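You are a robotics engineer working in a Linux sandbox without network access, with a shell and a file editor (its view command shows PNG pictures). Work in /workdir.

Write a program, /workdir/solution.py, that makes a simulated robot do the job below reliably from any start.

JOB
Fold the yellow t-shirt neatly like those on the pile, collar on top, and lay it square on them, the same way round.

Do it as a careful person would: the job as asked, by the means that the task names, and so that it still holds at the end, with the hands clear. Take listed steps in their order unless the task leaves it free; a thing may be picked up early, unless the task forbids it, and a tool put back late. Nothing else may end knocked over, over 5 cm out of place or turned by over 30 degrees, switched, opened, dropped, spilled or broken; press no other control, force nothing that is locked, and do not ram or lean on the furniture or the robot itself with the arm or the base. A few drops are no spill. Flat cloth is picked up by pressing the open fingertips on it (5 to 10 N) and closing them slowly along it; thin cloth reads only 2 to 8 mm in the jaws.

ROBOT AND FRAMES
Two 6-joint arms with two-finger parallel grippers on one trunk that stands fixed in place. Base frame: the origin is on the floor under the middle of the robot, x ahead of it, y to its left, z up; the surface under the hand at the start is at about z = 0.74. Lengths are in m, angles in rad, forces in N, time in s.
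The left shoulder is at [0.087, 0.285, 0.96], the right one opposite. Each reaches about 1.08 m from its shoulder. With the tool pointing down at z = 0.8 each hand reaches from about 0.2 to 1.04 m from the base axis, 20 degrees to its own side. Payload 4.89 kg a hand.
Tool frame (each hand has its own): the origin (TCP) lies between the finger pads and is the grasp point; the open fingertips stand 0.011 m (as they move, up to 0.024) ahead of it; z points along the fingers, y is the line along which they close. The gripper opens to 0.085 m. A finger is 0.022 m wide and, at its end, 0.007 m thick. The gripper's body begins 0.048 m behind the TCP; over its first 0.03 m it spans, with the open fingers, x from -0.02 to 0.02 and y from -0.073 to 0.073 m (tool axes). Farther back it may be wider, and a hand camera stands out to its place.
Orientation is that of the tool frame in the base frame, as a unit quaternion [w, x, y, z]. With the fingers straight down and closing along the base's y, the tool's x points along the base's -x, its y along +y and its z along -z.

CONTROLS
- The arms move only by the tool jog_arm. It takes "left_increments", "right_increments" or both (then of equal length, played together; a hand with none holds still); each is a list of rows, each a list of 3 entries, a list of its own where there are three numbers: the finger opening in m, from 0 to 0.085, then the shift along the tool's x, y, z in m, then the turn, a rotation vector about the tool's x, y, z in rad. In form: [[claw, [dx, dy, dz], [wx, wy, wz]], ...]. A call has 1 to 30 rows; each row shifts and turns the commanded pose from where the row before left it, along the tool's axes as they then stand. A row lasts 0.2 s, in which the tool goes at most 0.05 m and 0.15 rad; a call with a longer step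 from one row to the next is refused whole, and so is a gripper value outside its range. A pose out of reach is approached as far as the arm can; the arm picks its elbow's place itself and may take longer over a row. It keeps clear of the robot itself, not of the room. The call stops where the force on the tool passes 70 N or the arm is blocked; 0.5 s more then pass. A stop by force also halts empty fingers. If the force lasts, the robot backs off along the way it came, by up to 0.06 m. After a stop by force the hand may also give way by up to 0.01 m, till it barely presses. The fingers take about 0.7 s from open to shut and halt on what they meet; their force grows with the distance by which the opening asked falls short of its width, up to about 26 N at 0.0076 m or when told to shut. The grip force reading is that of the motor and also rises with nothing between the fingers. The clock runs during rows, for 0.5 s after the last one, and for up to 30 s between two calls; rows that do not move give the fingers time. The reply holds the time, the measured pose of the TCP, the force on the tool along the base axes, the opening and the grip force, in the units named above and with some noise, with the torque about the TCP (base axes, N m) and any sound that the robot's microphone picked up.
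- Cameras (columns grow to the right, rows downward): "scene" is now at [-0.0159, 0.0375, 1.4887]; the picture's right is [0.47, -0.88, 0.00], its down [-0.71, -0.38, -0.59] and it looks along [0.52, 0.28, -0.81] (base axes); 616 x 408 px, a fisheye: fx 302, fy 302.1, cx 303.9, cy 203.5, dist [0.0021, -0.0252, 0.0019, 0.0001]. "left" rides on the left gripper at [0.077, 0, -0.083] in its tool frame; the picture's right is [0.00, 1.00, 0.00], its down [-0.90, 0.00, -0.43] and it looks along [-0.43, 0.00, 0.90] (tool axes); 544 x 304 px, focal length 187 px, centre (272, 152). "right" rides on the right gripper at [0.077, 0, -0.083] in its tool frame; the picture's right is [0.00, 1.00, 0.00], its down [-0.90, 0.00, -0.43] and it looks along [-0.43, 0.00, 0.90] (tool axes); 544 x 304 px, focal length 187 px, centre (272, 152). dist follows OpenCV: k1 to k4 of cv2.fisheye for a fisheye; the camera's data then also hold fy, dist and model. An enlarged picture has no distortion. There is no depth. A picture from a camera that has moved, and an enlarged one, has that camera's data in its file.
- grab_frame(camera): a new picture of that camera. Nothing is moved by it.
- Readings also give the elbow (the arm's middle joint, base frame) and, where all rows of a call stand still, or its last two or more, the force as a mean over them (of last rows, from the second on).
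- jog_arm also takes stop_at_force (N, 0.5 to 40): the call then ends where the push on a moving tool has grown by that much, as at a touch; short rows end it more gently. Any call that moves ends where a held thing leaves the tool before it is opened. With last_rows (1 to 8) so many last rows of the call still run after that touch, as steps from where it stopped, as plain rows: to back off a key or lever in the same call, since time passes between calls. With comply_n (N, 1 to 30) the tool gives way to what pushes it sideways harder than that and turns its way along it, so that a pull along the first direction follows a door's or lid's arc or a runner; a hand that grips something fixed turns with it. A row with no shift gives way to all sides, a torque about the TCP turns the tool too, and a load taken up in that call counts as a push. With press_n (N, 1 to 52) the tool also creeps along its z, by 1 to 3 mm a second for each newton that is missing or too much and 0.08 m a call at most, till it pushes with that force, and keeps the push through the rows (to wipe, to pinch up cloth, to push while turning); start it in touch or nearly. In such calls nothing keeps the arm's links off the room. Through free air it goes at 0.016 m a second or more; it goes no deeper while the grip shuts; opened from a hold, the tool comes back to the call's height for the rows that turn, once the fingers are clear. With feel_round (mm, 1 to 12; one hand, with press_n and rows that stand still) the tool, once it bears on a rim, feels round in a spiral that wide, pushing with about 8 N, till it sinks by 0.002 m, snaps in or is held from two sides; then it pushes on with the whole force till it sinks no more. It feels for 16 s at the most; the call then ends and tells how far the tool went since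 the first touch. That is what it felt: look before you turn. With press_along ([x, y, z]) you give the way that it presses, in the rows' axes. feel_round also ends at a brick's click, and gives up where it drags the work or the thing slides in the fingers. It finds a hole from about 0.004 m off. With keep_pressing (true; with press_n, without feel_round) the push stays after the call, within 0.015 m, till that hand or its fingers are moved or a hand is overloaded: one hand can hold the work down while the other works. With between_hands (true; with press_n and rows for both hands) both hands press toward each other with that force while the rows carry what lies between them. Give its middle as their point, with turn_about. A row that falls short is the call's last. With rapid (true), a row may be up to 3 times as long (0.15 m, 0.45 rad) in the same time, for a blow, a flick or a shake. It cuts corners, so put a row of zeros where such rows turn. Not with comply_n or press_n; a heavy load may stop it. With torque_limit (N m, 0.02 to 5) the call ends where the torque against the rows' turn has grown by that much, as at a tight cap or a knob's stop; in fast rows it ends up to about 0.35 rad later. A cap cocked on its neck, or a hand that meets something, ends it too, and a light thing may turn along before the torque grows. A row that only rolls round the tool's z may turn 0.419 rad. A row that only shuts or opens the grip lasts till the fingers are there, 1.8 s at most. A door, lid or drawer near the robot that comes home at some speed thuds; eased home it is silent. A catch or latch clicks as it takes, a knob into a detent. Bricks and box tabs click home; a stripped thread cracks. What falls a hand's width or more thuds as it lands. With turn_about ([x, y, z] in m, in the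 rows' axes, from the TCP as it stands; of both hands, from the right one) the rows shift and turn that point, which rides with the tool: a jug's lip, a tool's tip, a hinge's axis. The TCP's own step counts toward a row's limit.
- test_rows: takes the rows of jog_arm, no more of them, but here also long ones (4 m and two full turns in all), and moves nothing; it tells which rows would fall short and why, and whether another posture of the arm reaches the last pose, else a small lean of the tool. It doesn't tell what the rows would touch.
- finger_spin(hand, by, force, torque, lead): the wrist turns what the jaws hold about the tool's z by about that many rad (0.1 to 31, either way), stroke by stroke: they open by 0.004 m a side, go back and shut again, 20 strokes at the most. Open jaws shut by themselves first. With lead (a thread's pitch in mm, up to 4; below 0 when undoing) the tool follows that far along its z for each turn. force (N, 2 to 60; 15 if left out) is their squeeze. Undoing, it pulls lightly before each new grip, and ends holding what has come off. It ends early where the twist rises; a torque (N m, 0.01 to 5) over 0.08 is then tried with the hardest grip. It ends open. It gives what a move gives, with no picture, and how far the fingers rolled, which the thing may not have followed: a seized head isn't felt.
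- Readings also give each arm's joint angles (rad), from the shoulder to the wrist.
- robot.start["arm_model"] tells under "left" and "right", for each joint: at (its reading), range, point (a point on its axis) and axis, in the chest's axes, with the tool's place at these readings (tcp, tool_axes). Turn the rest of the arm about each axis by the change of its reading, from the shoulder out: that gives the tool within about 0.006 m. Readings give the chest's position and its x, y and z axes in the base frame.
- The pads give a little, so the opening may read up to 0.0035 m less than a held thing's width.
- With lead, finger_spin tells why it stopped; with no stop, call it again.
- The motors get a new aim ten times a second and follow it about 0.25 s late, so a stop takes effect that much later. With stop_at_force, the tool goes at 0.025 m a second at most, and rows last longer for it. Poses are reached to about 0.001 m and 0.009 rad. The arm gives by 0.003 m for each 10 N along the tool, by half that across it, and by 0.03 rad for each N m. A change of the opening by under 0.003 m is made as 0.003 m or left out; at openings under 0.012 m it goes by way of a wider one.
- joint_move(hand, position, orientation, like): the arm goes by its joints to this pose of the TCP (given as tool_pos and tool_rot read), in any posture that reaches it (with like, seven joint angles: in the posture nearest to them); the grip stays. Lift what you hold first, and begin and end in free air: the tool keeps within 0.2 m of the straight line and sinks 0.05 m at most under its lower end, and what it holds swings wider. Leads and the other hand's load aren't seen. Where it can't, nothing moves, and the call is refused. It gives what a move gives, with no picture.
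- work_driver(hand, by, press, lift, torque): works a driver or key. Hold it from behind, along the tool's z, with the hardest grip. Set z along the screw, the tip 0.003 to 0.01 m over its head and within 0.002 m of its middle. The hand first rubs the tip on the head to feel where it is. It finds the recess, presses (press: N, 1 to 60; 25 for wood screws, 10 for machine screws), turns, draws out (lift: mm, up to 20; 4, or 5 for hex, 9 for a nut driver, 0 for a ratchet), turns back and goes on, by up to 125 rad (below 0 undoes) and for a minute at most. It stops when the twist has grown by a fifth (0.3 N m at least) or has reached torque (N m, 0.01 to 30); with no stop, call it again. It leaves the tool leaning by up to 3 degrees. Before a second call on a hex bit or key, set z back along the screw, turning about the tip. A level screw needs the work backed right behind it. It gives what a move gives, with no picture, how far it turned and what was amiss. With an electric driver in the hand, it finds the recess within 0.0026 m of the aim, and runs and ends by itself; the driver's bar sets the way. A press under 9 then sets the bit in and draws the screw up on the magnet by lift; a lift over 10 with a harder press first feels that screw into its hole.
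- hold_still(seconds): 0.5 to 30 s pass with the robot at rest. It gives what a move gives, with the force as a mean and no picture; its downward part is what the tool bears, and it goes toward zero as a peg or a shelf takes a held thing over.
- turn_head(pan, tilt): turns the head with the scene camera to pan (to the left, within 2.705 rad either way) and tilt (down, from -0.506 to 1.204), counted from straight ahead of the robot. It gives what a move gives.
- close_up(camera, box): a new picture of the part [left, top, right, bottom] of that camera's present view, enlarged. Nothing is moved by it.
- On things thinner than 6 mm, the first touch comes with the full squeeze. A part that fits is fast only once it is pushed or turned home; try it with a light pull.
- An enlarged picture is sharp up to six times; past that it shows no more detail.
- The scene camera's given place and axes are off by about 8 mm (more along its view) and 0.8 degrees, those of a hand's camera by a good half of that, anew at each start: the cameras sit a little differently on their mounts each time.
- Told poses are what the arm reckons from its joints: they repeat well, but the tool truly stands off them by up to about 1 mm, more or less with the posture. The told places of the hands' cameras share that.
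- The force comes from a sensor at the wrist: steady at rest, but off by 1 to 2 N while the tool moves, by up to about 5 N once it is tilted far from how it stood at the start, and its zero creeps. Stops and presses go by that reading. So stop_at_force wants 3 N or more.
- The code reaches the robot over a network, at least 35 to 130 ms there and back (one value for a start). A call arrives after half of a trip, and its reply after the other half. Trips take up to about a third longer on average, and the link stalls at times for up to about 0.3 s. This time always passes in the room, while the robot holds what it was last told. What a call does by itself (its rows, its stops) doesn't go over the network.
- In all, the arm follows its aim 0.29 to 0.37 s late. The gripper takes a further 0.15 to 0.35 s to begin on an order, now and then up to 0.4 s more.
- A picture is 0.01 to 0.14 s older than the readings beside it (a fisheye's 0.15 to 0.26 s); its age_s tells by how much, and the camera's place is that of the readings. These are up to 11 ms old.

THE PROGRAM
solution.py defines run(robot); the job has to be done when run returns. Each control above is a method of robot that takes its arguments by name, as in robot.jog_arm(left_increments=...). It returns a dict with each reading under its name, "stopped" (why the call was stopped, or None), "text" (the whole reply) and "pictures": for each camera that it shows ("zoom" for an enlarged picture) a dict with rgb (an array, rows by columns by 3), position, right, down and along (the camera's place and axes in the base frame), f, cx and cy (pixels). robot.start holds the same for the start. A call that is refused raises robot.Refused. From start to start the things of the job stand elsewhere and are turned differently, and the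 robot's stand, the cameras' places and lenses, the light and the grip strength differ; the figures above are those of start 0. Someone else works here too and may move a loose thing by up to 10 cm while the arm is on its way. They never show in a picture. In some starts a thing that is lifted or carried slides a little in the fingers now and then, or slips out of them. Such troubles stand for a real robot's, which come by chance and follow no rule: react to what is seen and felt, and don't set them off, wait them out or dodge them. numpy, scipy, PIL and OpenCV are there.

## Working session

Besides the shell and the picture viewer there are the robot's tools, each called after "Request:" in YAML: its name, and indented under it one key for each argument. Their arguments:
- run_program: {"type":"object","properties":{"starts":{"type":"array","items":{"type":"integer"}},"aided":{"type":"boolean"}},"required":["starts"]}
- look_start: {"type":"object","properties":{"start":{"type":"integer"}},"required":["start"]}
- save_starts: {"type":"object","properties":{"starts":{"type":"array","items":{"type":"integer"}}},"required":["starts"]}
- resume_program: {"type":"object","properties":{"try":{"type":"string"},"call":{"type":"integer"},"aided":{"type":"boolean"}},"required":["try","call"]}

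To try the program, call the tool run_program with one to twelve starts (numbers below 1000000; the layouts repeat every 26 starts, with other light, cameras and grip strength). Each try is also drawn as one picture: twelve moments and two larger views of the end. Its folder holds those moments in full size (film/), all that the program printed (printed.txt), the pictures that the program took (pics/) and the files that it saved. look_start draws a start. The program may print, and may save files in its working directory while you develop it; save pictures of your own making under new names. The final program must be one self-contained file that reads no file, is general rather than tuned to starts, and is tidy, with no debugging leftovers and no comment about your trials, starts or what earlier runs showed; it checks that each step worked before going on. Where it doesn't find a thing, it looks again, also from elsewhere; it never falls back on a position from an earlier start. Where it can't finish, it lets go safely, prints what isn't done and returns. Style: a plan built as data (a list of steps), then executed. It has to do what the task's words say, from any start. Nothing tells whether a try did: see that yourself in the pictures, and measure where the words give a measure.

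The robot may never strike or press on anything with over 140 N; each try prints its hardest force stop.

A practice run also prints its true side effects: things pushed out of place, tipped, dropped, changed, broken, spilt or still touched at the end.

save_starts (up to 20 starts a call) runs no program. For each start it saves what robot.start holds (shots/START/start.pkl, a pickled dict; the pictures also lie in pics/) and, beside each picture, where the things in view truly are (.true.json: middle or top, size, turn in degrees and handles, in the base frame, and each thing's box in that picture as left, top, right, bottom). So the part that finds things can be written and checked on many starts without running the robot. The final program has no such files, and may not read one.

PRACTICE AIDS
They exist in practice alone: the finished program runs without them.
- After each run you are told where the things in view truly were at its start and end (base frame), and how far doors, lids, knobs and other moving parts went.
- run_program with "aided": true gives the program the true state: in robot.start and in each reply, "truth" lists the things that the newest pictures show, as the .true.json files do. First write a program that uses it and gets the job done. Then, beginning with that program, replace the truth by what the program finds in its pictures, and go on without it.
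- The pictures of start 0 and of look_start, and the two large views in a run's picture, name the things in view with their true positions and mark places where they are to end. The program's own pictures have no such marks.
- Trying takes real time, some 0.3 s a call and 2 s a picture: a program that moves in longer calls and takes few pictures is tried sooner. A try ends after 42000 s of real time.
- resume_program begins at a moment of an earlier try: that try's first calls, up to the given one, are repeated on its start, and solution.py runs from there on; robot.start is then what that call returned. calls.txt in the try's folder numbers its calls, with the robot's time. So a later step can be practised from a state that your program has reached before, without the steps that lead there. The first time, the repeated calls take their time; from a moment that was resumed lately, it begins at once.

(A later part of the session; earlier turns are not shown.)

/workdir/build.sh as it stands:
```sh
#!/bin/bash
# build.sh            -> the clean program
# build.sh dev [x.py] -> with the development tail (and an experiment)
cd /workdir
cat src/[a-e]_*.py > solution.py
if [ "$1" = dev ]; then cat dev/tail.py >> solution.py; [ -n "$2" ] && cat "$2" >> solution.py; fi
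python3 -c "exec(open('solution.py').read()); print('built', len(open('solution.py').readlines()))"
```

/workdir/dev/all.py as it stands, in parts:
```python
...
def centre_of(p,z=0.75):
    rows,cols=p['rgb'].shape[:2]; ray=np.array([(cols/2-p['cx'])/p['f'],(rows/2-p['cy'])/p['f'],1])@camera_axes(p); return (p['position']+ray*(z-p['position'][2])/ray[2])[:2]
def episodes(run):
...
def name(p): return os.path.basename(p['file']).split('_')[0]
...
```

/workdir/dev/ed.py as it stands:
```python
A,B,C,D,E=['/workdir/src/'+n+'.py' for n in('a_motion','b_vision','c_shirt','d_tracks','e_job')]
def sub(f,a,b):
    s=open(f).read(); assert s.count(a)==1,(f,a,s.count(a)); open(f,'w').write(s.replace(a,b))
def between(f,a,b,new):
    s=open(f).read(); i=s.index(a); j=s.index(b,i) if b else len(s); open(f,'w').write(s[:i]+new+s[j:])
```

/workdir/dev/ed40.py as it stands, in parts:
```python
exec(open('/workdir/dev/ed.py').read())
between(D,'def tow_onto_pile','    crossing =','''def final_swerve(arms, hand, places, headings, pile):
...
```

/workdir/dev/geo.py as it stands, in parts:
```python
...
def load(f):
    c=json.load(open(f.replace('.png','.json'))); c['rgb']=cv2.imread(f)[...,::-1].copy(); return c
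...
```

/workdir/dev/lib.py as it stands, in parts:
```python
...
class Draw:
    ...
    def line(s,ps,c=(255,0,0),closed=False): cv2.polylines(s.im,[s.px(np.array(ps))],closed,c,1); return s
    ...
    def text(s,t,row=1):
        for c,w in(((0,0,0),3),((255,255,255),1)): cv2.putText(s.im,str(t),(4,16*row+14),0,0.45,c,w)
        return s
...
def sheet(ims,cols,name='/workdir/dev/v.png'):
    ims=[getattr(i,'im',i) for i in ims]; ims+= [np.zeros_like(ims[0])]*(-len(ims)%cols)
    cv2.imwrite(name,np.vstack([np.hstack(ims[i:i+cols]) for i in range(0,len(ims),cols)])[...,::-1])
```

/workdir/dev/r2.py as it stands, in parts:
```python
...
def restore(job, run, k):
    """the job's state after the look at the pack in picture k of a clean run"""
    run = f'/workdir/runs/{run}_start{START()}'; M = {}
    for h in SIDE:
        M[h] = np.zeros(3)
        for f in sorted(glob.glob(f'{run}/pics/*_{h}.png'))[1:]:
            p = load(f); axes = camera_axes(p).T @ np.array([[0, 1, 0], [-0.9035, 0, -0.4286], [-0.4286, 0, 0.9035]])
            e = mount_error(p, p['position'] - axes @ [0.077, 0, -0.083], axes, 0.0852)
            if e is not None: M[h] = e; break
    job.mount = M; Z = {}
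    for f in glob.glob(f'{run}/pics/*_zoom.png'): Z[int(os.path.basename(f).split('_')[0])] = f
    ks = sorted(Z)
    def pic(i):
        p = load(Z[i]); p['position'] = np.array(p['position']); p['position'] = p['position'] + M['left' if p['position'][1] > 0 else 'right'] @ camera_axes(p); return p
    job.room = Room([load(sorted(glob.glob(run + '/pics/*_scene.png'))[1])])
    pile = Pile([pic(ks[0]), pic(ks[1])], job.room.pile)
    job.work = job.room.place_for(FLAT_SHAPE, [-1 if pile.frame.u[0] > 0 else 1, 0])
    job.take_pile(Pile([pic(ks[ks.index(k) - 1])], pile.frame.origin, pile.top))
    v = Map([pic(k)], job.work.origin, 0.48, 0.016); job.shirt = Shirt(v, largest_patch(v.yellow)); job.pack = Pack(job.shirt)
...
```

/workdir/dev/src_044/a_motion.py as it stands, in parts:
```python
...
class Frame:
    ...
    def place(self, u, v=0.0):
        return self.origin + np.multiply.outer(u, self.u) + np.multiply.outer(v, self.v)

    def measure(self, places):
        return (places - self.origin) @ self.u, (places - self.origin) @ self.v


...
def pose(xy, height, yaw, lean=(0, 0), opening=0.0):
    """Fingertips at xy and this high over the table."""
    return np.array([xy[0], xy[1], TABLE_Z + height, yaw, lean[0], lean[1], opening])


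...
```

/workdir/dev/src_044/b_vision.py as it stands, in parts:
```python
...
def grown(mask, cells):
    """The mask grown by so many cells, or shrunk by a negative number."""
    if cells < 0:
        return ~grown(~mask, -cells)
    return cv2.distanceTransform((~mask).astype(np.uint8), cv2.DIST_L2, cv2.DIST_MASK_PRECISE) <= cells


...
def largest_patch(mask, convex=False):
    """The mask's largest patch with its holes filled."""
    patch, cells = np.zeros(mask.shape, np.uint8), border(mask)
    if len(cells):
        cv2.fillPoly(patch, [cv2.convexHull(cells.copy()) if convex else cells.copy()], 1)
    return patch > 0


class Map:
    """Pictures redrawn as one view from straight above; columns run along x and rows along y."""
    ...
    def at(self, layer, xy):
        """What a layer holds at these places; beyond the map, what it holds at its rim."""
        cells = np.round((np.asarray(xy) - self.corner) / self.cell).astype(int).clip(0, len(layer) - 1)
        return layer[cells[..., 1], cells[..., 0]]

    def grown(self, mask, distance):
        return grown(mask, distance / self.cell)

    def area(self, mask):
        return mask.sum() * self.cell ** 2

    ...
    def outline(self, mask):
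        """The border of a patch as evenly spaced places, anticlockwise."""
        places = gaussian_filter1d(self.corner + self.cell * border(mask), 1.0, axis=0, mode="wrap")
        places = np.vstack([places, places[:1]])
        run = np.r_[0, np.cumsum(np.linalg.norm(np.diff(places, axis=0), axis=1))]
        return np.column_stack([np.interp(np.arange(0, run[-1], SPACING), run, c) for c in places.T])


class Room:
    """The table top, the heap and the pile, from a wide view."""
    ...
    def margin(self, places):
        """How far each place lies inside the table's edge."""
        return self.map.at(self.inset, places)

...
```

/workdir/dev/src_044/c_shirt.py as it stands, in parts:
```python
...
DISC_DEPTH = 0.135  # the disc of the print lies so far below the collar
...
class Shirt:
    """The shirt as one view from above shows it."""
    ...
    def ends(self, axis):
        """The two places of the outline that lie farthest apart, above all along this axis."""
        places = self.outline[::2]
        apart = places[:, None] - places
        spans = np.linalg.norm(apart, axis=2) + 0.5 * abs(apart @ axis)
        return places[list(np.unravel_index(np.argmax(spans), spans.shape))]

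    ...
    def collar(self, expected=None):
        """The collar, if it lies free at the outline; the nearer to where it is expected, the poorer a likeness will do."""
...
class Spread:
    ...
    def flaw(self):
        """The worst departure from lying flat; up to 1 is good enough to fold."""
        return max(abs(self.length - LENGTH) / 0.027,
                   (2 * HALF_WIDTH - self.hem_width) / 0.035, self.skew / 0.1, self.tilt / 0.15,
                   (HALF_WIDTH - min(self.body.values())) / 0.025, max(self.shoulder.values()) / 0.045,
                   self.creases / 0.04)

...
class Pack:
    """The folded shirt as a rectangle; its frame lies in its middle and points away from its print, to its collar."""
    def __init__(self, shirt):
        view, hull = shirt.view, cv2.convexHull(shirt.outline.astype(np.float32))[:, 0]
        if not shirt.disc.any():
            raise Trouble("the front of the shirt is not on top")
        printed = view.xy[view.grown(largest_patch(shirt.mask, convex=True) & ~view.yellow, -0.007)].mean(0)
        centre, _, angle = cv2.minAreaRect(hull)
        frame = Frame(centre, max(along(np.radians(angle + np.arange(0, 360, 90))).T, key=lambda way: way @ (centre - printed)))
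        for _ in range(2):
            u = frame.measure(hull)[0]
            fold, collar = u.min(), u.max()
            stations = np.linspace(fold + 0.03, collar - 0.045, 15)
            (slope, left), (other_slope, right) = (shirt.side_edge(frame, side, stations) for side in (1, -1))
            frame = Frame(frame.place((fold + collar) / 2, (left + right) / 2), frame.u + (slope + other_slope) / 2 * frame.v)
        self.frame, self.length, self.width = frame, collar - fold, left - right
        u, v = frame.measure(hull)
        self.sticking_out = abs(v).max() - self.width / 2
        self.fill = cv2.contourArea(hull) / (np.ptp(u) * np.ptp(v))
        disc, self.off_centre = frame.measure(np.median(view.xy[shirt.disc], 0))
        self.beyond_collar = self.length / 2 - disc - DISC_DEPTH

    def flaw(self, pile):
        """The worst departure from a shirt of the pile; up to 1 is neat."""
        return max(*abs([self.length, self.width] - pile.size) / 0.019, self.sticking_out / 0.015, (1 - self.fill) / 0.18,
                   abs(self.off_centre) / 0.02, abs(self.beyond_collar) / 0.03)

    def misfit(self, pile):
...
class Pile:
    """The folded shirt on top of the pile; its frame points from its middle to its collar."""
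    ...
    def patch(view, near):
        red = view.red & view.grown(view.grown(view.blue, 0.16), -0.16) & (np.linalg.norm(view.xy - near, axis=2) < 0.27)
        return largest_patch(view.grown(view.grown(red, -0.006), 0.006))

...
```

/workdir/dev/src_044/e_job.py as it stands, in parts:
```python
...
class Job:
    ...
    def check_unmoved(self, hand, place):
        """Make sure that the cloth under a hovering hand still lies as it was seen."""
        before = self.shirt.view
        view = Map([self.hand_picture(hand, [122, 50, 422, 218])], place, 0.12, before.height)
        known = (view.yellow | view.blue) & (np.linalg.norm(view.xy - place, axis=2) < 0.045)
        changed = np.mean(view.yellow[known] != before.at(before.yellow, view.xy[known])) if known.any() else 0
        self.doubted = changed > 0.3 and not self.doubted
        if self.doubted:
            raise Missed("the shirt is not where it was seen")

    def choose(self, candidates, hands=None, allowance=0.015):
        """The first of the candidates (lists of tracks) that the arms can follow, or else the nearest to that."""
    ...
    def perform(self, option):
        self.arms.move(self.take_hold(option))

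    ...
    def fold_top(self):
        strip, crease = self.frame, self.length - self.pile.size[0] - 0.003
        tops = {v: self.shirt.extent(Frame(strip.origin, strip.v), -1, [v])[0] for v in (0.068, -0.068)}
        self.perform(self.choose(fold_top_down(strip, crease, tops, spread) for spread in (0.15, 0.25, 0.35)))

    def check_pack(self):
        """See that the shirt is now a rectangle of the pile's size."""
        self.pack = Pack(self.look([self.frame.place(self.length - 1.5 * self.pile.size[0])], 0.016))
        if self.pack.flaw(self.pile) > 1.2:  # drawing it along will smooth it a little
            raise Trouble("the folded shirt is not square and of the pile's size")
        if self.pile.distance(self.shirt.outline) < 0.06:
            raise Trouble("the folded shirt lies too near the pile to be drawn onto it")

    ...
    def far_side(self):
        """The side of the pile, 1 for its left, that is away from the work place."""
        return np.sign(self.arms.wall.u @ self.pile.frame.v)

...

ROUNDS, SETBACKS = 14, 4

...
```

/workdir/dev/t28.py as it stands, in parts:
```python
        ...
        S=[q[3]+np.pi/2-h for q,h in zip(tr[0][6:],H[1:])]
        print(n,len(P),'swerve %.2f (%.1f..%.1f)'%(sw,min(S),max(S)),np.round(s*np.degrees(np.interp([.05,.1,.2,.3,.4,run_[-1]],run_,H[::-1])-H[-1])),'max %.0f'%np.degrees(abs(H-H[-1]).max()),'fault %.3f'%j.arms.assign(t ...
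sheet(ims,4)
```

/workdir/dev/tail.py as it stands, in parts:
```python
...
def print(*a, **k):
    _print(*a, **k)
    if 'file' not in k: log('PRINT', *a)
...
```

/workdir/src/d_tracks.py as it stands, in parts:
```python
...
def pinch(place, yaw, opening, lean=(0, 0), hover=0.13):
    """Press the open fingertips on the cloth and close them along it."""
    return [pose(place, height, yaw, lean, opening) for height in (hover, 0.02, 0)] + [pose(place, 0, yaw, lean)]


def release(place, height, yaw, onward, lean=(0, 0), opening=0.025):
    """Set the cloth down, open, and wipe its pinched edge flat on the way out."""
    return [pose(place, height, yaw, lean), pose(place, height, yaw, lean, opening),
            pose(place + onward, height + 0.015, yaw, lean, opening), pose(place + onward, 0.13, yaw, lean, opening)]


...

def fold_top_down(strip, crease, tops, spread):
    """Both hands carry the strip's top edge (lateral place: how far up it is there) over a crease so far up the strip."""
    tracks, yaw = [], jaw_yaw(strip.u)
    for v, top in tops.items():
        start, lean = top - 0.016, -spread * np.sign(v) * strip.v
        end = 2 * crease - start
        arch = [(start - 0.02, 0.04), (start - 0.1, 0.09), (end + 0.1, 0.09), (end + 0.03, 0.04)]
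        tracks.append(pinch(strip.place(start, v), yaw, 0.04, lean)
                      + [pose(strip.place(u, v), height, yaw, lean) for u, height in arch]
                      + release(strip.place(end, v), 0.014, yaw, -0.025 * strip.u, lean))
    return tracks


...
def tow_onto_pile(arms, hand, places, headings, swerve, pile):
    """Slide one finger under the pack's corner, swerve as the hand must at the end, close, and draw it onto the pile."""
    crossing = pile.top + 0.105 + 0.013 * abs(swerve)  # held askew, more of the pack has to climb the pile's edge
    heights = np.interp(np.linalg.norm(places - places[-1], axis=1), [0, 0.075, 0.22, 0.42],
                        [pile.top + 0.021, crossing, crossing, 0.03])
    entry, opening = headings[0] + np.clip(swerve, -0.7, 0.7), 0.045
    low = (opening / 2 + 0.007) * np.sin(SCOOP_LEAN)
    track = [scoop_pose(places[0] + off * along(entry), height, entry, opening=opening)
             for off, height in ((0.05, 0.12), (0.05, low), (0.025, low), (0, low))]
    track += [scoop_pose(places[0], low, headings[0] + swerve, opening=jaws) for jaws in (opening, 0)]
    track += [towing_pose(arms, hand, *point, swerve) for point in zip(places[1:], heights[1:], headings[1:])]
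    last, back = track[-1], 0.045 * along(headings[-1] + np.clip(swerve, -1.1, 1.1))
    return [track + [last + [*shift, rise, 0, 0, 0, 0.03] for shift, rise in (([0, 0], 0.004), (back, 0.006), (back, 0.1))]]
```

```bash
cd /workdir; cat src/a_motion.py; python3 - <<'E'
import pickle,numpy as np
L=pickle.load(open('dev/layouts.pkl','rb'))
for k in sorted(L): print(k,np.round(L[k][0],2),np.round(L[k][1],2))
E
```

```text
"""Fold the yellow t-shirt and lay it on the pile.

The shirt is drawn out of its heap till it lies flat and face down. Both sides are folded over its back and the
collar end down over the hem. One hand then takes it by a corner of that fold and tows it onto the pile. Each step
of PLAN is checked by the hands' cameras, and done again from where it went wrong.
"""
import itertools
from collections import namedtuple

import cv2
import numpy as np
from scipy.ndimage import gaussian_filter, gaussian_filter1d, map_coordinates, maximum_filter, maximum_filter1d
from scipy.spatial.transform import Rotation

TABLE_Z = 0.74
UP = np.array([0.0, 0.0, 1.0])
SIDE = {"left": 1, "right": -1}


class Trouble(Exception):
    """A step did not work."""


class Missed(Trouble):
    """The fingers got no hold, so the shirt has not been moved by them."""


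def unit(v):
    return np.asarray(v, float) / max(np.linalg.norm(v), 1e-9)


def bearing(v):
    return np.arctan2(v[1], v[0])


def along(angle):
    return np.array([np.cos(angle), np.sin(angle)])


def left_of(v):
    return np.array([-v[1], v[0]])


def wrap(angle):
    return (angle + np.pi) % (2 * np.pi) - np.pi


class Frame:
    """A place on the table with a direction; u runs along it and v to its left."""

    def __init__(self, origin, direction):
        self.origin, self.u = np.asarray(origin, float), unit(direction)
        self.v = left_of(self.u)

    def place(self, u, v=0.0):
        return self.origin + np.multiply.outer(u, self.u) + np.multiply.outer(v, self.v)

    def measure(self, places):
        return (places - self.origin) @ self.u, (places - self.origin) @ self.v


# ---------------------------------------------------------------- the arms
# A pose is [x, y, z, yaw, lean x, lean y, opening]: the place of the fingertips, the turn
# about the vertical, and the horizontal vector (rad) toward which the fingers lean.

FINGERTIP = 0.024
UPPER_ARM, FOREARM, WRIST_OFFSET, WRIST_LINK, HAND_LENGTH = 0.425, 0.392, 0.134, 0.1, 0.266
STRETCH, FOLD = 0.805, 0.17
ROLL_LIMIT = 2.95
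FINGERS_DOWN = np.diag([-1.0, 1.0, -1.0])


def pose(xy, height, yaw, lean=(0, 0), opening=0.0):
    """Fingertips at xy and this high over the table."""
    return np.array([xy[0], xy[1], TABLE_Z + height, yaw, lean[0], lean[1], opening])


def jaw_yaw(closing):
    """The yaw at which the fingers close along this direction."""
    return bearing(closing) - np.pi / 2


def swing(lean):
    return Rotation.from_rotvec([lean[1], -lean[0], 0]).as_matrix()


def tool_axes(p):
    c, s = np.cos(p[3]), np.sin(p[3])
    return swing(p[4:6]) @ np.array([[c, -s, 0], [s, c, 0], [0, 0, 1]]) @ FINGERS_DOWN


def arm_base(hand):
    return np.array([0.06, 0.42 * SIDE[hand], 0.96])


def nearer_hand(place):
    return "left" if place[1] > 0 else "right"


class Posture:
    """How an arm stands, elbow up, when its hand is at a pose."""

    def __init__(self, hand, p):
        self.hand, self.p, self.axes = hand, p, tool_axes(p)
        fingers = self.axes[:, 2]
        self.wrist = p[:3] - HAND_LENGTH * fingers
        d = self.wrist - arm_base(hand)
        out = np.sqrt(max(d[0] ** 2 + d[1] ** 2 - WRIST_OFFSET ** 2, 1e-6))
        self.heading = bearing(d) + SIDE[hand] * np.arctan2(WRIST_OFFSET, out)
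        self.ahead = np.append(along(self.heading), 0)
        self.across = np.append(left_of(self.ahead), 0)
        self.link = unit(np.cross(fingers, self.across))
        self.span = np.array([out, d[2]]) - WRIST_LINK * np.array([self.link @ self.ahead, self.link[2]])
        self.stretch = np.hypot(*self.span)
        self.strain = max(0, self.stretch - STRETCH, FOLD - self.stretch)
        back = -self.axes[:, 0]
        roll = np.arctan2(np.cross(back, self.link) @ fingers, self.link @ back)
        self.roll = p[3] - self.heading + wrap(roll - p[3] + self.heading)

    def spheres(self):
        """The arm as rows of centre and radius; the last two rows are the fingers."""
        inward = -SIDE[self.hand] * self.across
        d = np.clip(self.stretch, 0.05, UPPER_ARM + FOREARM - 1e-4)
        rise = bearing(self.span) + np.arccos((UPPER_ARM ** 2 + d ** 2 - FOREARM ** 2) / (2 * UPPER_ARM * d))
        base = arm_base(self.hand)
        elbow = base + UPPER_ARM * (np.cos(rise) * self.ahead + np.sin(rise) * UP)
        knuckle = self.wrist - WRIST_LINK * self.link
        x, y, z = self.axes.T
        tip, half = self.p[:3], 0.036 + 0.2 * self.p[6]
        links = [(base + 0.138 * inward, elbow + 0.138 * inward, 0.085, 8),
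                 (elbow + 0.02 * inward, elbow + 0.15 * inward, 0.08, 4),
                 (elbow, knuckle - 0.127 * inward, 0.04, 10),
                 (knuckle - 0.147 * inward, knuckle, 0.042, 5),
                 (knuckle, self.wrist + 0.01 * self.link, 0.042, 4),
                 (self.wrist - 0.02 * z, tip - 0.125 * z, 0.042, 6),
                 (tip - 0.12 * z + 0.06 * x, tip - 0.115 * z + 0.085 * x, 0.03, 2),
                 (tip - 0.14 * z - 0.04 * x, tip - 0.12 * z - 0.04 * x, 0.02, 2),
                 (tip - 0.08 * z - half * y, tip - 0.08 * z + half * y, 0.02, 4),
                 (tip - 0.02 * z - self.p[6] / 2 * y, tip - 0.02 * z + self.p[6] / 2 * y, 0.013, 2)]
        return np.vstack([np.column_stack([np.linspace(a, b, n), np.full(n, r)]) for a, b, r, n in links])


def within_reach(hand, p):
    """The pose with the least added lean that lets the arm reach it, its fingertips not below the table."""
    outward = unit(p[:2] - arm_base(hand)[:2]) * (-1 if Posture(hand, p).stretch < FOLD else 1)
    best, least = p, np.inf
    for extra in np.arange(0, 1.25, 0.04):
        q = p.copy()
        q[4:6] += extra * outward
        strain = Posture(hand, q).strain
        if strain < least:
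            best, least = q, strain
        if strain == 0:
            break
    best[2] = max(best[2], TABLE_Z + abs(tool_axes(best)[2, :2]) @ [0.008, 0.014])
    return best


def drawn_in(hand, p):
    """The pose itself, or where it lies beyond the outstretched arm, the farthest one on the way to it."""
    beyond = max(0, Posture(hand, p).stretch - STRETCH - 0.005)
    return p - np.r_[beyond * unit(p[:2] - arm_base(hand)[:2]), np.zeros(5)]


def first_shut(track):
    return next(index for index, p in enumerate(track) if p[6] == 0)


def reached(hand, track):
    """The track brought within reach, and turned so that both fingertips touch alike where the hand must lean to pinch."""
    grip, turn = track[first_shut(track)], 0.0
    lean = within_reach(hand, grip)[4:6]
    if np.linalg.norm(lean - grip[4:6]) > 0.05 and np.linalg.norm(grip[4:6]) < 0.5:
        askew, allowed = wrap(2 * (bearing(lean) - grip[3])) / 2, np.arcsin(min(0.1 / np.linalg.norm(lean), 1))
        turn = askew - np.clip(askew, -allowed, allowed)
    return np.array([within_reach(hand, p + np.eye(7)[3] * turn) for p in track])


def gap_between(a, b):
    return (np.linalg.norm(a[:, None, :3] - b[None, :, :3], axis=2) - a[:, None, 3] - b[None, :, 3]).min()


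def fill_in(start, tracks, step):
    """Poses at even, short steps through the tracks (hand: poses), the hands keeping time."""
    rows = {hand: [start[hand]] for hand in tracks}
    for targets in zip(*tracks.values()):
        count = 1
        for hand, q in zip(tracks, targets):
            p = rows[hand][-1]
            turn = Rotation.from_matrix(tool_axes(p).T @ tool_axes(q)).magnitude()
            turn = max(turn, abs(q[3] - p[3]))
            count = max(count, (np.linalg.norm(q[:3] - p[:3]) + FINGERTIP * turn) / step, turn / 0.125)
        for hand, q in zip(tracks, targets):
            between = np.linspace(rows[hand][-1], q, int(np.ceil(count)) + 1)[1:]
            between[:, 6] = q[6]
            rows[hand].extend(between)
    return {hand: poses[1:] for hand, poses in rows.items()}


class Arms:
    """Moves the hands through poses, clear of each other and of the room."""

    def __init__(self, robot):
        self.robot = robot
        self.wall = None  # a frame that points into it
        self.at = {}
        self.take_readings(robot.start)
        for hand in SIDE:
            self.at[hand][6] = min(self.width[hand], 0.085) if self.width[hand] > 0.015 else 0.0

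    def take_readings(self, reply):
        self.reply = reply
        self.width = {hand: reply[hand + "_grip_width"] for hand in SIDE}
        for hand in SIDE:
            w, x, y, z = reply[hand + "_tool_rot"]
            axes = Rotation.from_quat([x, y, z, w]).as_matrix()
            lean = unit(axes[:2, 2]) * np.arccos(np.clip(-axes[2, 2], -1, 1))
            yaw = bearing(-(swing(lean).T @ axes)[:, 0])
            opening = self.at[hand][6] if hand in self.at else 0.0
            p = np.r_[reply[hand + "_tool_pos"] + FINGERTIP * axes[:, 2], yaw, lean, opening]
            p[3] -= 2 * np.pi * np.round(Posture(hand, p).roll / (2 * np.pi))
            self.at[hand] = p

    def move(self, tracks, step=0.045):
        """Play the tracks (hand: poses); raise Trouble where the robot stops short."""
        tracks = {hand: [within_reach(hand, p) for p in poses] for hand, poses in tracks.items()}
        rows = {hand: [drawn_in(hand, p) for p in poses] for hand, poses in fill_in(self.at, tracks, step).items()}
        steps = {hand: self.increments(self.at[hand], poses) for hand, poses in rows.items()}
        for first in range(0, len(next(iter(rows.values()))), 30):
            part = {hand: poses[first:first + 30] for hand, poses in rows.items()}
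            reply = self.robot.jog_arm(**{hand + "_increments": steps[hand][first:first + 30] for hand in part})
            for hand, poses in part.items():
                self.at[hand][6] = poses[-1][6]
            self.take_readings(reply)
            if reply["stopped"]:
                raise Trouble(f"the move was stopped: {reply['stopped']}")
            for hand, poses in part.items():
                idle = poses[-1][6] > 0 and poses[-1][2] > TABLE_Z + 0.1
                if np.linalg.norm(self.at[hand][:3] - poses[-1][:3]) > (0.06 if idle else 0.015):
                    raise Trouble(f"the {hand} hand fell short")
                if abs(reply[hand + "_wrist_force"][2]) > 3:
                    self.at[hand] = poses[-1].copy()  # in touch the arm gives, but its aim stays

    def feel_down(self, hand, p):
        """Lower a hand toward a pose till it touches something; tell where it then stands."""
        start = self.at[hand]
        rows = self.increments(start, fill_in(self.at, {hand: [p]}, 0.02)[hand])
        self.take_readings(self.robot.jog_arm(**{hand + "_increments": rows}, stop_at_force=5))
        return self.at[hand]

    @staticmethod
    def increments(start, poses):
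        rows = []
        for p, q in zip([start] + poses, poses):
            a, b = tool_axes(p), tool_axes(q)
            shift = a.T @ (q[:3] - FINGERTIP * b[:, 2] - p[:3] + FINGERTIP * a[:, 2])
            rows.append([float(q[6]), shift.tolist(), Rotation.from_matrix(a.T @ b).as_rotvec().tolist()])
        return rows

    def fault(self, poses):
        """How far (m, roughly) these poses of both hands are from being safe and reachable."""
        postures = [Posture(hand, p) for hand, p in poses.items()]
        bodies = [posture.spheres() for posture in postures]
        total = max(0, 0.03 - gap_between(*bodies))
        for posture, body in zip(postures, bodies):
            total += posture.strain + 0.1 * max(0, abs(posture.roll) - ROLL_LIMIT)
            total += self.intrusion(body)
        return total

    def intrusion(self, body, margin=0.0):
        """How far an arm's spheres sink into the table, or come nearer to the wall than the margin."""
        depth = max(0, TABLE_Z + 0.003 - (body[:-2, 2] - body[:-2, 3]).min())
        if self.wall is not None:
            depth += max(0, (self.wall.measure(body[12:, :2])[0] + body[12:, 3]).max() + margin)
        return depth

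    def rest_pose(self, hand):
        return pose([0.36, 0.31 * SIDE[hand]], 0.26, 0.0, opening=self.at[hand][6])

    def assign(self, tracks, hands=None):
        """Choose for each track the hand and the way round that suit it best."""
        choices = []
        for chosen in [hands] if hands else itertools.permutations(SIDE, len(tracks)):
            variants = []
            for hand, track in zip(chosen, tracks):
                poses = reached(hand, track)
                rolls = [Posture(hand, p).roll for p in poses]
                turns = (max(rolls) + min(rolls)) / 2 / np.pi
                variants.append([poses - np.eye(7)[3] * np.pi * k for k in (np.floor(turns), np.floor(turns) + 1)])
            for option in itertools.product(*variants):
                option = dict(zip(chosen, option))
                resting = {hand: self.rest_pose(hand) for hand in SIDE}
                fault = max(self.fault({**resting, **dict(zip(option, poses))}) for poses in zip(*option.values()))
                effort = sum(np.linalg.norm(poses[:, 4:6], axis=1).mean()
                             + 0.1 * abs(Posture(hand, poses[0]).roll)
                             + np.linalg.norm(poses[:, :2] - arm_base(hand)[:2], axis=1).mean()
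                             for hand, poses in option.items())
                choices.append((100 * fault + effort, fault, option))
        _, fault, option = min(choices, key=lambda choice: choice[0])
        return option, fault

    def travel(self, goals, staying=()):
        """Go through free air to the goals; a hand without one goes to rest, unless it is staying."""
        rest = {hand: self.rest_pose(hand) for hand in SIDE if hand not in staying}
        goals = {hand: within_reach(hand, p) for hand, p in {**rest, **goals}.items()}
        singly = [[{hand: goals[hand]} for hand in order] for order in itertools.permutations(goals)]
        routes = [[goals]] + singly
        routes += [[{hand: rest[hand]}] + route for hand in rest for route in routes]
        routes += [[{hand: rest[hand]} for hand in order] + route
                   for order in itertools.permutations(rest) for route in [[goals]] + singly]
        best, least = None, np.inf
        for route in routes:
            now, fault = dict(self.at), 0
            for leg in route:
                rows = fill_in(now, {hand: [p] for hand, p in leg.items()}, 0.045)
                for poses in zip(*rows.values()):
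                    now.update(zip(rows, poses))
                    fault = max(fault, self.fault(now))
            if fault < least - 0.002:
                best, least = route, fault
            if least < 0.004:
                break
        if least > 0.025:
            raise Trouble("no clear way for the arms")
        for leg in best:
            leg = {hand: [p] for hand, p in leg.items() if np.abs(p - self.at[hand]).max() > 0.012}
            if leg:
                self.move(leg)
0 [ 0.7  -0.52] [1.   0.02]
1 [ 0.44 -0.66] [1.   0.02]
2 [ 1.14 -0.65] [0.69 0.72]
3 [ 0.55 -0.66] [1.   0.02]
4 [ 0.5  -0.76] [1.   0.02]
5 [ 0.6  -0.71] [1.   0.02]
6 [ 0.5  -0.66] [1.   0.02]
7 [ 0.7  -0.32] [1.   0.02]
8 [ 1.14 -0.51] [0.69 0.72]
9 [ 0.64 -0.72] [1.   0.02]
10 [ 1.14 -0.58] [0.69 0.72]
11 [ 0.5  -0.76] [1.   0.02]
12 [ 0.7  -0.91] [1.   0.02]
13 [ 0.44 -0.62] [1.   0.02]
14 [0.8  0.72] [-1.   -0.02]
15 [ 0.44 -0.56] [1.   0.02]
16 [0.8  0.62] [-1.   -0.02]
17 [ 0.5  -0.61] [1.   0.02]
18 [ 0.5  -0.66] [1.   0.02]
19 [ 1.14 -0.44] [0.69 0.72]
20 [ 0.64 -0.72] [1.   0.02]
21 [0.7  0.72] [-1.   -0.02]
22 [ 0.55 -0.66] [1.   0.02]
23 [ 0.44 -0.66] [1.   0.02]
24 [ 0.4  -0.62] [1.   0.02]
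25 [0.76 0.66] [-1.   -0.02]
```

```bash
cd /workdir; cat > dev/ed47.py <<'E'
exec(open('/workdir/dev/ed.py').read())
sub(D,'''    crossing = pile.top + 0.105 + 0.013 * abs(swerve)  # held askew, more of the pack has to climb the pile's edge
''','''    crossing = pile.top + 0.095  # drawn lower, the pack takes the pile's top shirt along
''')
sub(D,'[0, 0.075, 0.22, 0.42]','[0, 0.07, 0.22, 0.42]')
sub(E,'self.length - self.pile.size[0] - 0.003','self.length - self.pile.size[0] - 0.013')
sub(D,'def fold_top_down(strip, crease, tops, spread):','def fold_top_down(strip, crease, tops, aside, spread):')
sub(D,'''        end = 2 * crease - start
        arch = [(start - 0.02, 0.04), (start - 0.1, 0.09), (end + 0.1, 0.09), (end + 0.03, 0.04)]
        tracks.append(pinch(strip.place(start, v), yaw, 0.04, lean)
                      + [pose(strip.place(u, v), height, yaw, lean) for u, height in arch]
                      + release(strip.place(end, v), 0.014, yaw, -0.025 * strip.u, lean))
''','''        end = 2 * crease - start
        arch = [(start - 0.02, v, 0.04), (start - 0.1, v, 0.09), (end + 0.1, v + aside, 0.09), (end + 0.03, v + aside, 0.04)]
        tracks.append(pinch(strip.place(start, v), yaw, 0.04, lean)
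                      + [pose(strip.place(*place), height, yaw, lean) for *place, height in arch]
                      + release(strip.place(end, v + aside), 0.014, yaw, -0.025 * strip.u, lean))
''')
sub(E,'''        self.perform(self.choose(fold_top_down(strip, crease, tops, spread) for spread in (0.15, 0.25, 0.35)))
''','''        aside = 0.007 * self.far_side()  # towing will shift the top layer the other way
        self.perform(self.choose(fold_top_down(strip, crease, tops, aside, spread) for spread in (0.15, 0.25, 0.35)))
''')
sub(C,'''        self.beyond_collar = self.length / 2 - disc - DISC_DEPTH
''','''        self.beyond_collar = self.length / 2 - disc - DISC_DEPTH
        seen = shirt.collar(frame.place(self.length / 2))
        if seen and seen.odds > 0.5:
            self.off_centre = frame.measure(seen.frame.origin)[1]
''')
sub(C,'''        return max(*abs([self.length, self.width] - pile.size) / 0.019, self.sticking_out / 0.015, (1 - self.fill) / 0.18,
                   abs(self.off_centre) / 0.02, abs(self.beyond_collar) / 0.03)
''','''        return max(*abs([self.length, self.width] - pile.size) / 0.023, self.sticking_out / 0.015, (1 - self.fill) / 0.19,
                   abs(self.off_centre) / 0.024, abs(self.beyond_collar) / 0.033)
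''')
sub(E,'''        if self.pack.flaw(self.pile) > 1.2:  # drawing it along will smooth it a little
''','''        if self.pack.flaw(self.pile) > 0.95:
''')
sub(E,'''        known = (view.yellow | view.blue) & (np.linalg.norm(view.xy - place, axis=2) < 0.045)
''','''        plain = before.grown(before.yellow, -0.005) | before.grown(~before.yellow, -0.005)
        known = (view.yellow | view.blue) & before.at(plain, view.xy) & (np.linalg.norm(view.xy - place, axis=2) < 0.045)
''')
sub(E,'ROUNDS, SETBACKS = 14, 4','ROUNDS, SETBACKS = 14, 7')
E
python3 dev/ed47.py; ./build.sh; python3 dev/all.py 044
```

```text
built 1444
287 L1 103 | L207 W186 so2 f0.96 oc-3 bc-10 flaw 0.86
287 L1 240 | L225 W179 so5 f0.91 oc-3 bc+1 flaw 0.47 | L225 W177 so4 f0.93 oc-7 bc+1 flaw 0.38 u-11 v-1 a+0.7 mis13
290 L4 144 | L208 W170 so4 f0.94 oc+4 bc-5 flaw 0.86 | L211 W176 so1 f0.95 oc-7 bc-0 flaw 0.75 u-8 v+5 a+1.2 mis18
295 L9 114 | L216 W185 so4 f0.93 oc-16 bc-16 flaw 0.66 | L213 W185 so4 f0.95 oc-25 bc-12 flaw 1.04 u-11 v-1 a+3.7 mis24
295 L9 238 | L227 W177 so2 f0.92 oc-0 bc+4 flaw 0.42 | L208 W171 so1 f0.94 oc-7 bc-8 flaw 0.84 u-10 v-7 a-0.9 mis21
295 L9 386 | L224 W174 so3 f0.93 oc-11 bc-8 flaw 0.51 | L219 W179 so2 f0.95 oc-15 bc-4 flaw 0.63 u-4 v-6 a+0.8 mis11
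296 L10 136 | L219 W178 so2 f0.95 oc-15 bc-2 flaw 0.62 | L223 W193 so7 f0.87 oc-25 bc-0 flaw 1.03 u+2 v-1 a+0.1 mis7
302 L16 125 | L216 W180 so4 f0.92 oc-10 bc-3 flaw 0.54
302 L16 133 | L216 W179 so4 f0.92 oc-10 bc-4 flaw 0.52 | L225 W181 so2 f0.91 oc+12 bc+7 flaw 0.50 u-5 v-5 a-0.9 mis9
310 L24 118 | L212 W181 so3 f0.93 oc-4 bc-1 flaw 0.65 | L209 W178 so2 f0.96 oc-10 bc+3 flaw 0.81 u-0 v-1 a+2.5 mis14
310 L24 236 | L217 W181 so4 f0.93 oc+5 bc-23 flaw 0.71 | L223 W180 so2 f0.94 oc+5 bc-22 flaw 0.67 u+4 v+2 a+0.5 mis7
311 L25 103 | L208 W179 so3 f0.94 oc-11 bc-9 flaw 0.90
311 L25 257 | L224 W182 so1 f0.93 oc-6 bc+2 flaw 0.35
311 L25 266 | L224 W182 so1 f0.93 oc-6 bc+2 flaw 0.34 | L227 W180 so3 f0.92 oc-2 bc+2 flaw 0.40 u-12 v-6 a+0.8 mis14
312 L0 118 | L221 W196 so2 f0.93 oc-11 bc-13 flaw 0.52 | L211 W191 so4 f0.94 oc-4 bc-21 flaw 0.79 u-1 v+1 a-0.3 mis10
312 L0 333 | L222 W193 so2 f0.95 oc+11 bc-11 flaw 0.47 | L234 W176 so5 f0.86 oc-10 bc+8 flaw 0.71 u-6 v+4 a+7.1 mis23
320 L8 133 | L213 W168 so7 f0.90 oc+7 bc-12 flaw 0.66 | L210 W179 so2 f0.96 oc-7 bc-8 flaw 0.69 u+2 v-9 a-0.7 mis12
326 L14 208 | L217 W200 so7 f0.90 oc+36 bc+9 flaw 1.49 | L213 W203 so4 f0.92 oc-16 bc+13 flaw 0.80 u+2 v-11 a-7.5 mis33
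326 L14 445 | L216 W183 so5 f0.95 oc+14 bc+6 flaw 0.56 | L224 W180 so2 f0.91 oc-14 bc+12 flaw 0.59 u-5 v-7 a-0.9 mis11
331 L19 118 | L230 W197 so1 f0.92 oc-11 bc+1 flaw 0.61 | L232 W202 so3 f0.91 oc-21 bc-1 flaw 0.89 u+11 v-7 a-3.1 mis22
331 L19 279 | L216 W191 so1 f0.95 oc+2 bc-6 flaw 0.52 | L221 W193 so2 f0.92 oc-18 bc-8 flaw 0.74 u+3 v-14 a-7.7 mis33
331 L19 392 | L225 W198 so1 f0.91 oc-8 bc+5 flaw 0.63 | L223 W192 so2 f0.94 oc-15 bc+4 flaw 0.61 u+4 v-7 a-0.2 mis12
345 L7 115 | L208 W169 so1 f0.95 oc-2 bc-15 flaw 0.86 | L220 W170 so2 f0.92 oc-8 bc+7 flaw 0.61 u+1 v-8 a+1.2 mis17
```

```bash
cd /workdir; cat > dev/t34.py <<'E'
__name__='x'; import sys; args=sys.argv[1:]; sys.argv=sys.argv[:1]
exec(open('/workdir/dev/all.py').read())
ims=[]
for a in args:
    r,n,k=a.split(':'); run=f'runs/{r}_start{n}'
    for pp,pk,st,_ in episodes(run):
        if name(pk)!=k: continue
        for p,h in((pk,0.016),(st,0.06)):
            if p is None: continue
            v=Map([p],centre_of(p),0.35,h); s=Shirt(v,largest_patch(v.yellow)); K=Pack(s); c=s.collar(K.frame.place(K.length/2))
            d=Draw(Map([p],s.middle,0.15,h,0.001),400).text(a,0)
            d.line(K.frame.place(np.array([1,1,-1,-1])*K.length/2,np.array([1,-1,-1,1])*K.width/2),(0,0,0),True).line([K.frame.place(-0.1),K.frame.place(0.14)],(0,0,0))
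            if c:
                for e in c.ends.values(): d.dot(s.outline[e])
                d.text('odds %.1f'%c.odds,1)
            ims.append(d)
sheet(ims,4)
E
python3 dev/t34.py 044:302:133 044:326:208 044:326:445 044:296:136 044:295:114 044:331:118
```

```text
(no output)
```

View /workdir/dev/v.png

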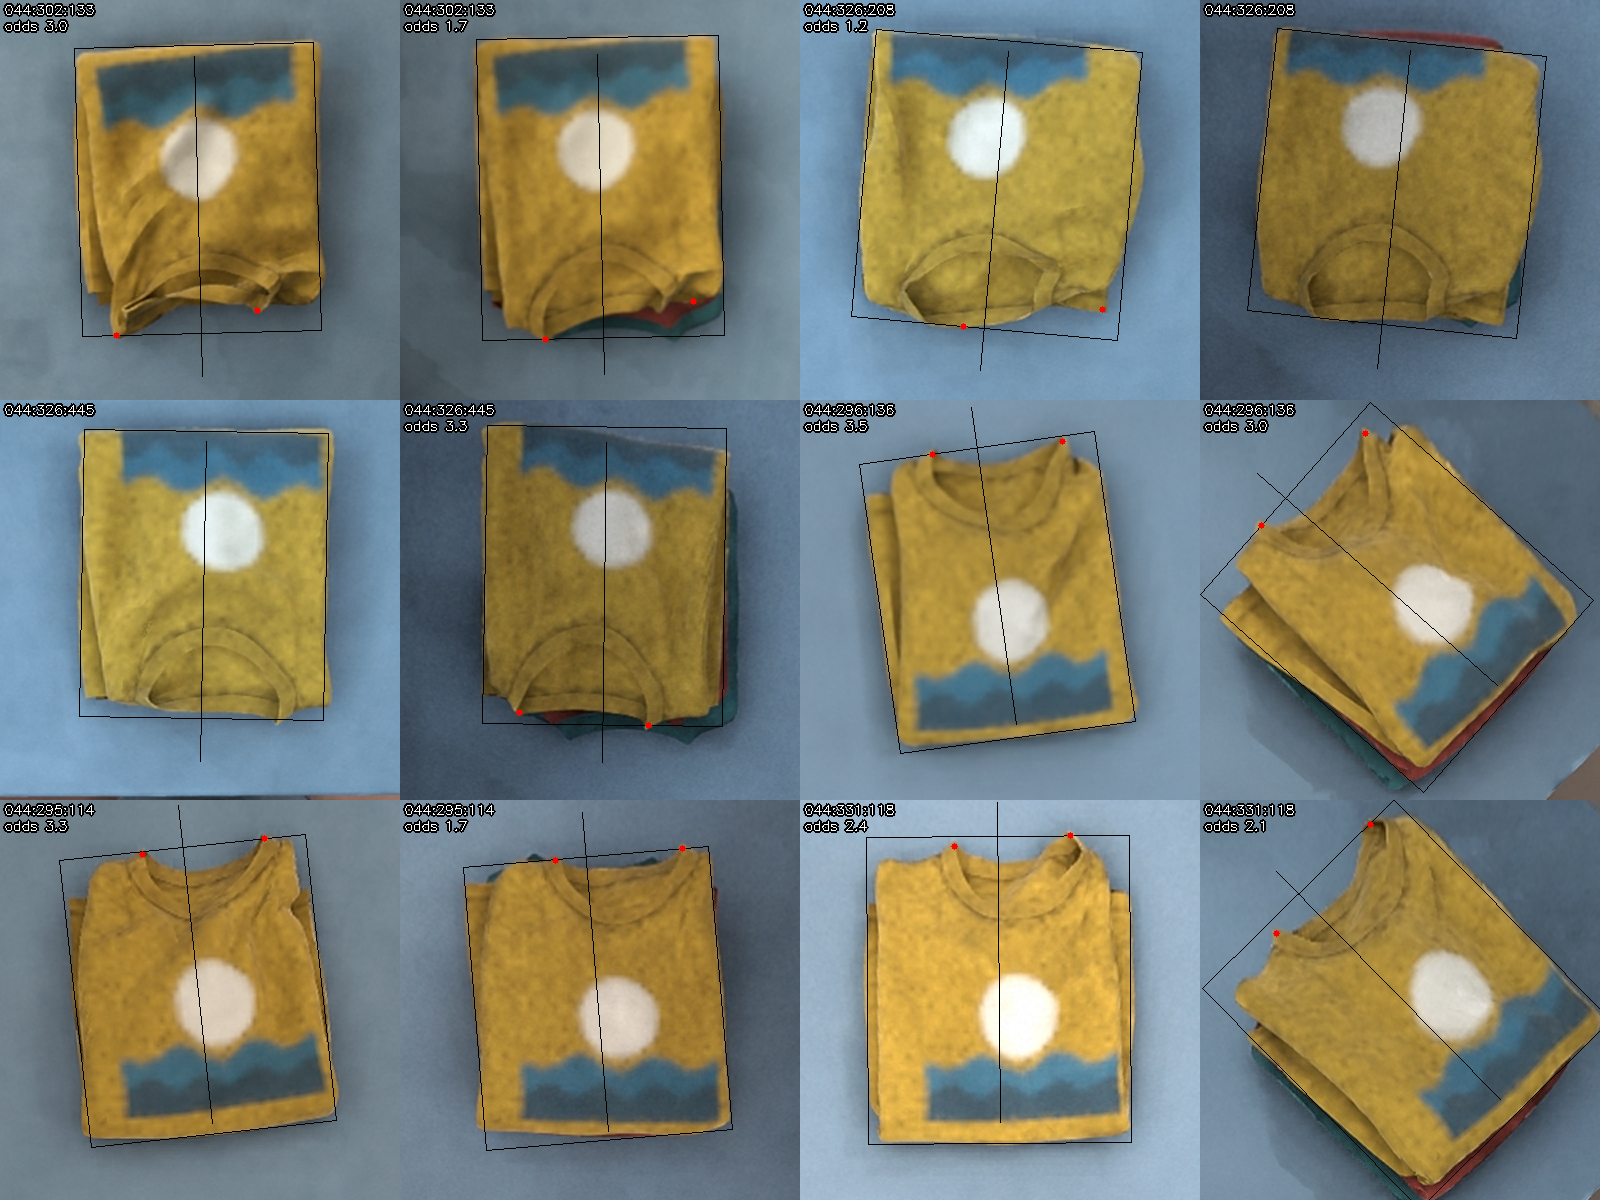

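```bash
cd /workdir; cat > dev/ed48.py <<'E'
exec(open('/workdir/dev/ed.py').read())
sub(C,'seen.odds > 0.5','seen.odds > 2')
E
python3 dev/ed48.py; ./build.sh; cat > dev/t35.py <<'E'
__name__='x'; import sys; args=sys.argv[1:]; sys.argv=sys.argv[:1]
exec(open('/workdir/dev/all.py').read())
for r in args:
  for run in sorted(glob.glob(f'runs/{r}_*')):
    n=int(run.split('start')[1]); room=Room([load(f) for f in sorted(glob.glob(run+'/pics/*_scene.png'))[1:2]])
    for pp,pk,st,_ in episodes(run):
        if st is None: continue
        pile=Pile([pp],centre_of(pp,0.78),0.047)
        low=Map([st],pile.frame.origin,0.22,pile.top-0.012); u,v=pile.frame.measure(low.xy); out=np.maximum(abs(u)-pile.length/2,abs(v)-pile.width/2)
        red=Pile.patch(low,pile.frame.origin); red2=low.grown(low.grown(low.red,-0.004),0.004)
        on=room.margin(low.xy)>0.03
        print(r,n,name(pk),'margin %.2f'%room.margin(pile.frame.origin),[round(1e4*low.area(m&(out>t)),1) for m in (red,red&on,red2&on) for t in (0.012,0.022)])
E
python3 dev/t35.py 044 042 041
```

```text
built 1444
044 287 240 margin 0.19 [np.float64(0.0), np.float64(0.0), np.float64(0.0), np.float64(0.0), np.float64(1.1), np.float64(0.0)]
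044 290 144 margin 0.19 [np.float64(0.0), np.float64(0.0), np.float64(0.0), np.float64(0.0), np.float64(0.0), np.float64(0.0)]
044 295 114 margin 0.19 [np.float64(0.0), np.float64(0.0), np.float64(0.0), np.float64(0.0), np.float64(0.0), np.float64(0.0)]
044 295 238 margin 0.19 [np.float64(110.7), np.float64(77.6), np.float64(89.5), np.float64(56.5), np.float64(89.9), np.float64(56.6)]
044 295 386 margin 0.12 [np.float64(16.8), np.float64(16.8), np.float64(0.0), np.float64(0.0), np.float64(0.0), np.float64(0.0)]
044 296 136 margin 0.17 [np.float64(0.0), np.float64(0.0), np.float64(0.0), np.float64(0.0), np.float64(0.0), np.float64(0.0)]
044 302 133 margin 0.20 [np.float64(0.0), np.float64(0.0), np.float64(0.0), np.float64(0.0), np.float64(0.1), np.float64(0.1)]
044 310 118 margin 0.20 [np.float64(0.0), np.float64(0.0), np.float64(0.0), np.float64(0.0), np.float64(0.0), np.float64(0.0)]
044 310 236 margin 0.19 [np.float64(0.0), np.float64(0.0), np.float64(0.0), np.float64(0.0), np.float64(0.0), np.float64(0.0)]
044 311 266 margin 0.21 [np.float64(1.6), np.float64(1.6), np.float64(0.7), np.float64(0.7), np.float64(2.9), np.float64(2.9)]
044 312 118 margin 0.21 [np.float64(34.4), np.float64(18.2), np.float64(34.4), np.float64(18.2), np.float64(44.1), np.float64(19.9)]
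044 312 333 margin 0.17 [np.float64(142.2), np.float64(113.0), np.float64(79.4), np.float64(50.3), np.float64(79.5), np.float64(50.3)]
044 320 133 margin 0.19 [np.float64(0.0), np.float64(0.0), np.float64(0.0), np.float64(0.0), np.float64(0.0), np.float64(0.0)]
044 326 208 margin 0.20 [np.float64(0.0), np.float64(0.0), np.float64(0.0), np.float64(0.0), np.float64(0.0), np.float64(0.0)]
044 326 445 margin 0.19 [np.float64(0.0), np.float64(0.0), np.float64(0.0), np.float64(0.0), np.float64(0.0), np.float64(0.0)]
044 331 118 margin 0.20 [np.float64(0.0), np.float64(0.0), np.float64(0.0), np.float64(0.0), np.float64(0.0), np.float64(0.0)]
044 331 279 margin 0.20 [np.float64(36.7), np.float64(22.7), np.float64(36.7), np.float64(22.7), np.float64(36.7), np.float64(22.7)]
044 331 392 margin 0.16 [np.float64(0.0), np.float64(0.0), np.float64(0.0), np.float64(0.0), np.float64(0.0), np.float64(0.0)]
044 345 115 margin 0.19 [np.float64(0.0), np.float64(0.0), np.float64(0.0), np.float64(0.0), np.float64(0.0), np.float64(0.0)]
042 277 135 margin 0.19 [np.float64(0.0), np.float64(0.0), np.float64(0.0), np.float64(0.0), np.float64(0.0), np.float64(0.0)]
042 278 105 margin 0.19 [np.float64(0.0), np.float64(0.0), np.float64(0.0), np.float64(0.0), np.float64(0.0), np.float64(0.0)]
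042 280 130 margin 0.20 [np.float64(0.0), np.float64(0.0), np.float64(0.0), np.float64(0.0), np.float64(0.0), np.float64(0.0)]
042 282 161 margin 0.19 [np.float64(0.0), np.float64(0.0), np.float64(0.0), np.float64(0.0), np.float64(0.0), np.float64(0.0)]
042 283 111 margin 0.19 [np.float64(0.0), np.float64(0.0), np.float64(0.0), np.float64(0.0), np.float64(0.0), np.float64(0.0)]
042 288 143 margin 0.18 [np.float64(0.0), np.float64(0.0), np.float64(0.0), np.float64(0.0), np.float64(0.0), np.float64(0.0)]
042 294 141 margin 0.19 [np.float64(0.0), np.float64(0.0), np.float64(0.0), np.float64(0.0), np.float64(0.0), np.float64(0.0)]
042 298 130 margin 0.22 [np.float64(0.0), np.float64(0.0), np.float64(0.0), np.float64(0.0), np.float64(0.0), np.float64(0.0)]
042 299 116 margin 0.21 [np.float64(0.0), np.float64(0.0), np.float64(0.0), np.float64(0.0), np.float64(0.0), np.float64(0.0)]
042 300 101 margin 0.18 [np.float64(0.0), np.float64(0.0), np.float64(0.0), np.float64(0.0), np.float64(0.0), np.float64(0.0)]
042 300 225 margin 0.18 [np.float64(0.0), np.float64(0.0), np.float64(0.0), np.float64(0.0), np.float64(0.0), np.float64(0.0)]
042 300 341 margin 0.18 [np.float64(0.0), np.float64(0.0), np.float64(0.0), np.float64(0.0), np.float64(0.0), np.float64(0.0)]
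042 305 114 margin 0.20 [np.float64(0.0), np.float64(0.0), np.float64(0.0), np.float64(0.0), np.float64(0.0), np.float64(0.0)]
042 307 105 margin 0.15 [np.float64(0.0), np.float64(0.0), np.float64(0.0), np.float64(0.0), np.float64(0.0), np.float64(0.0)]
```

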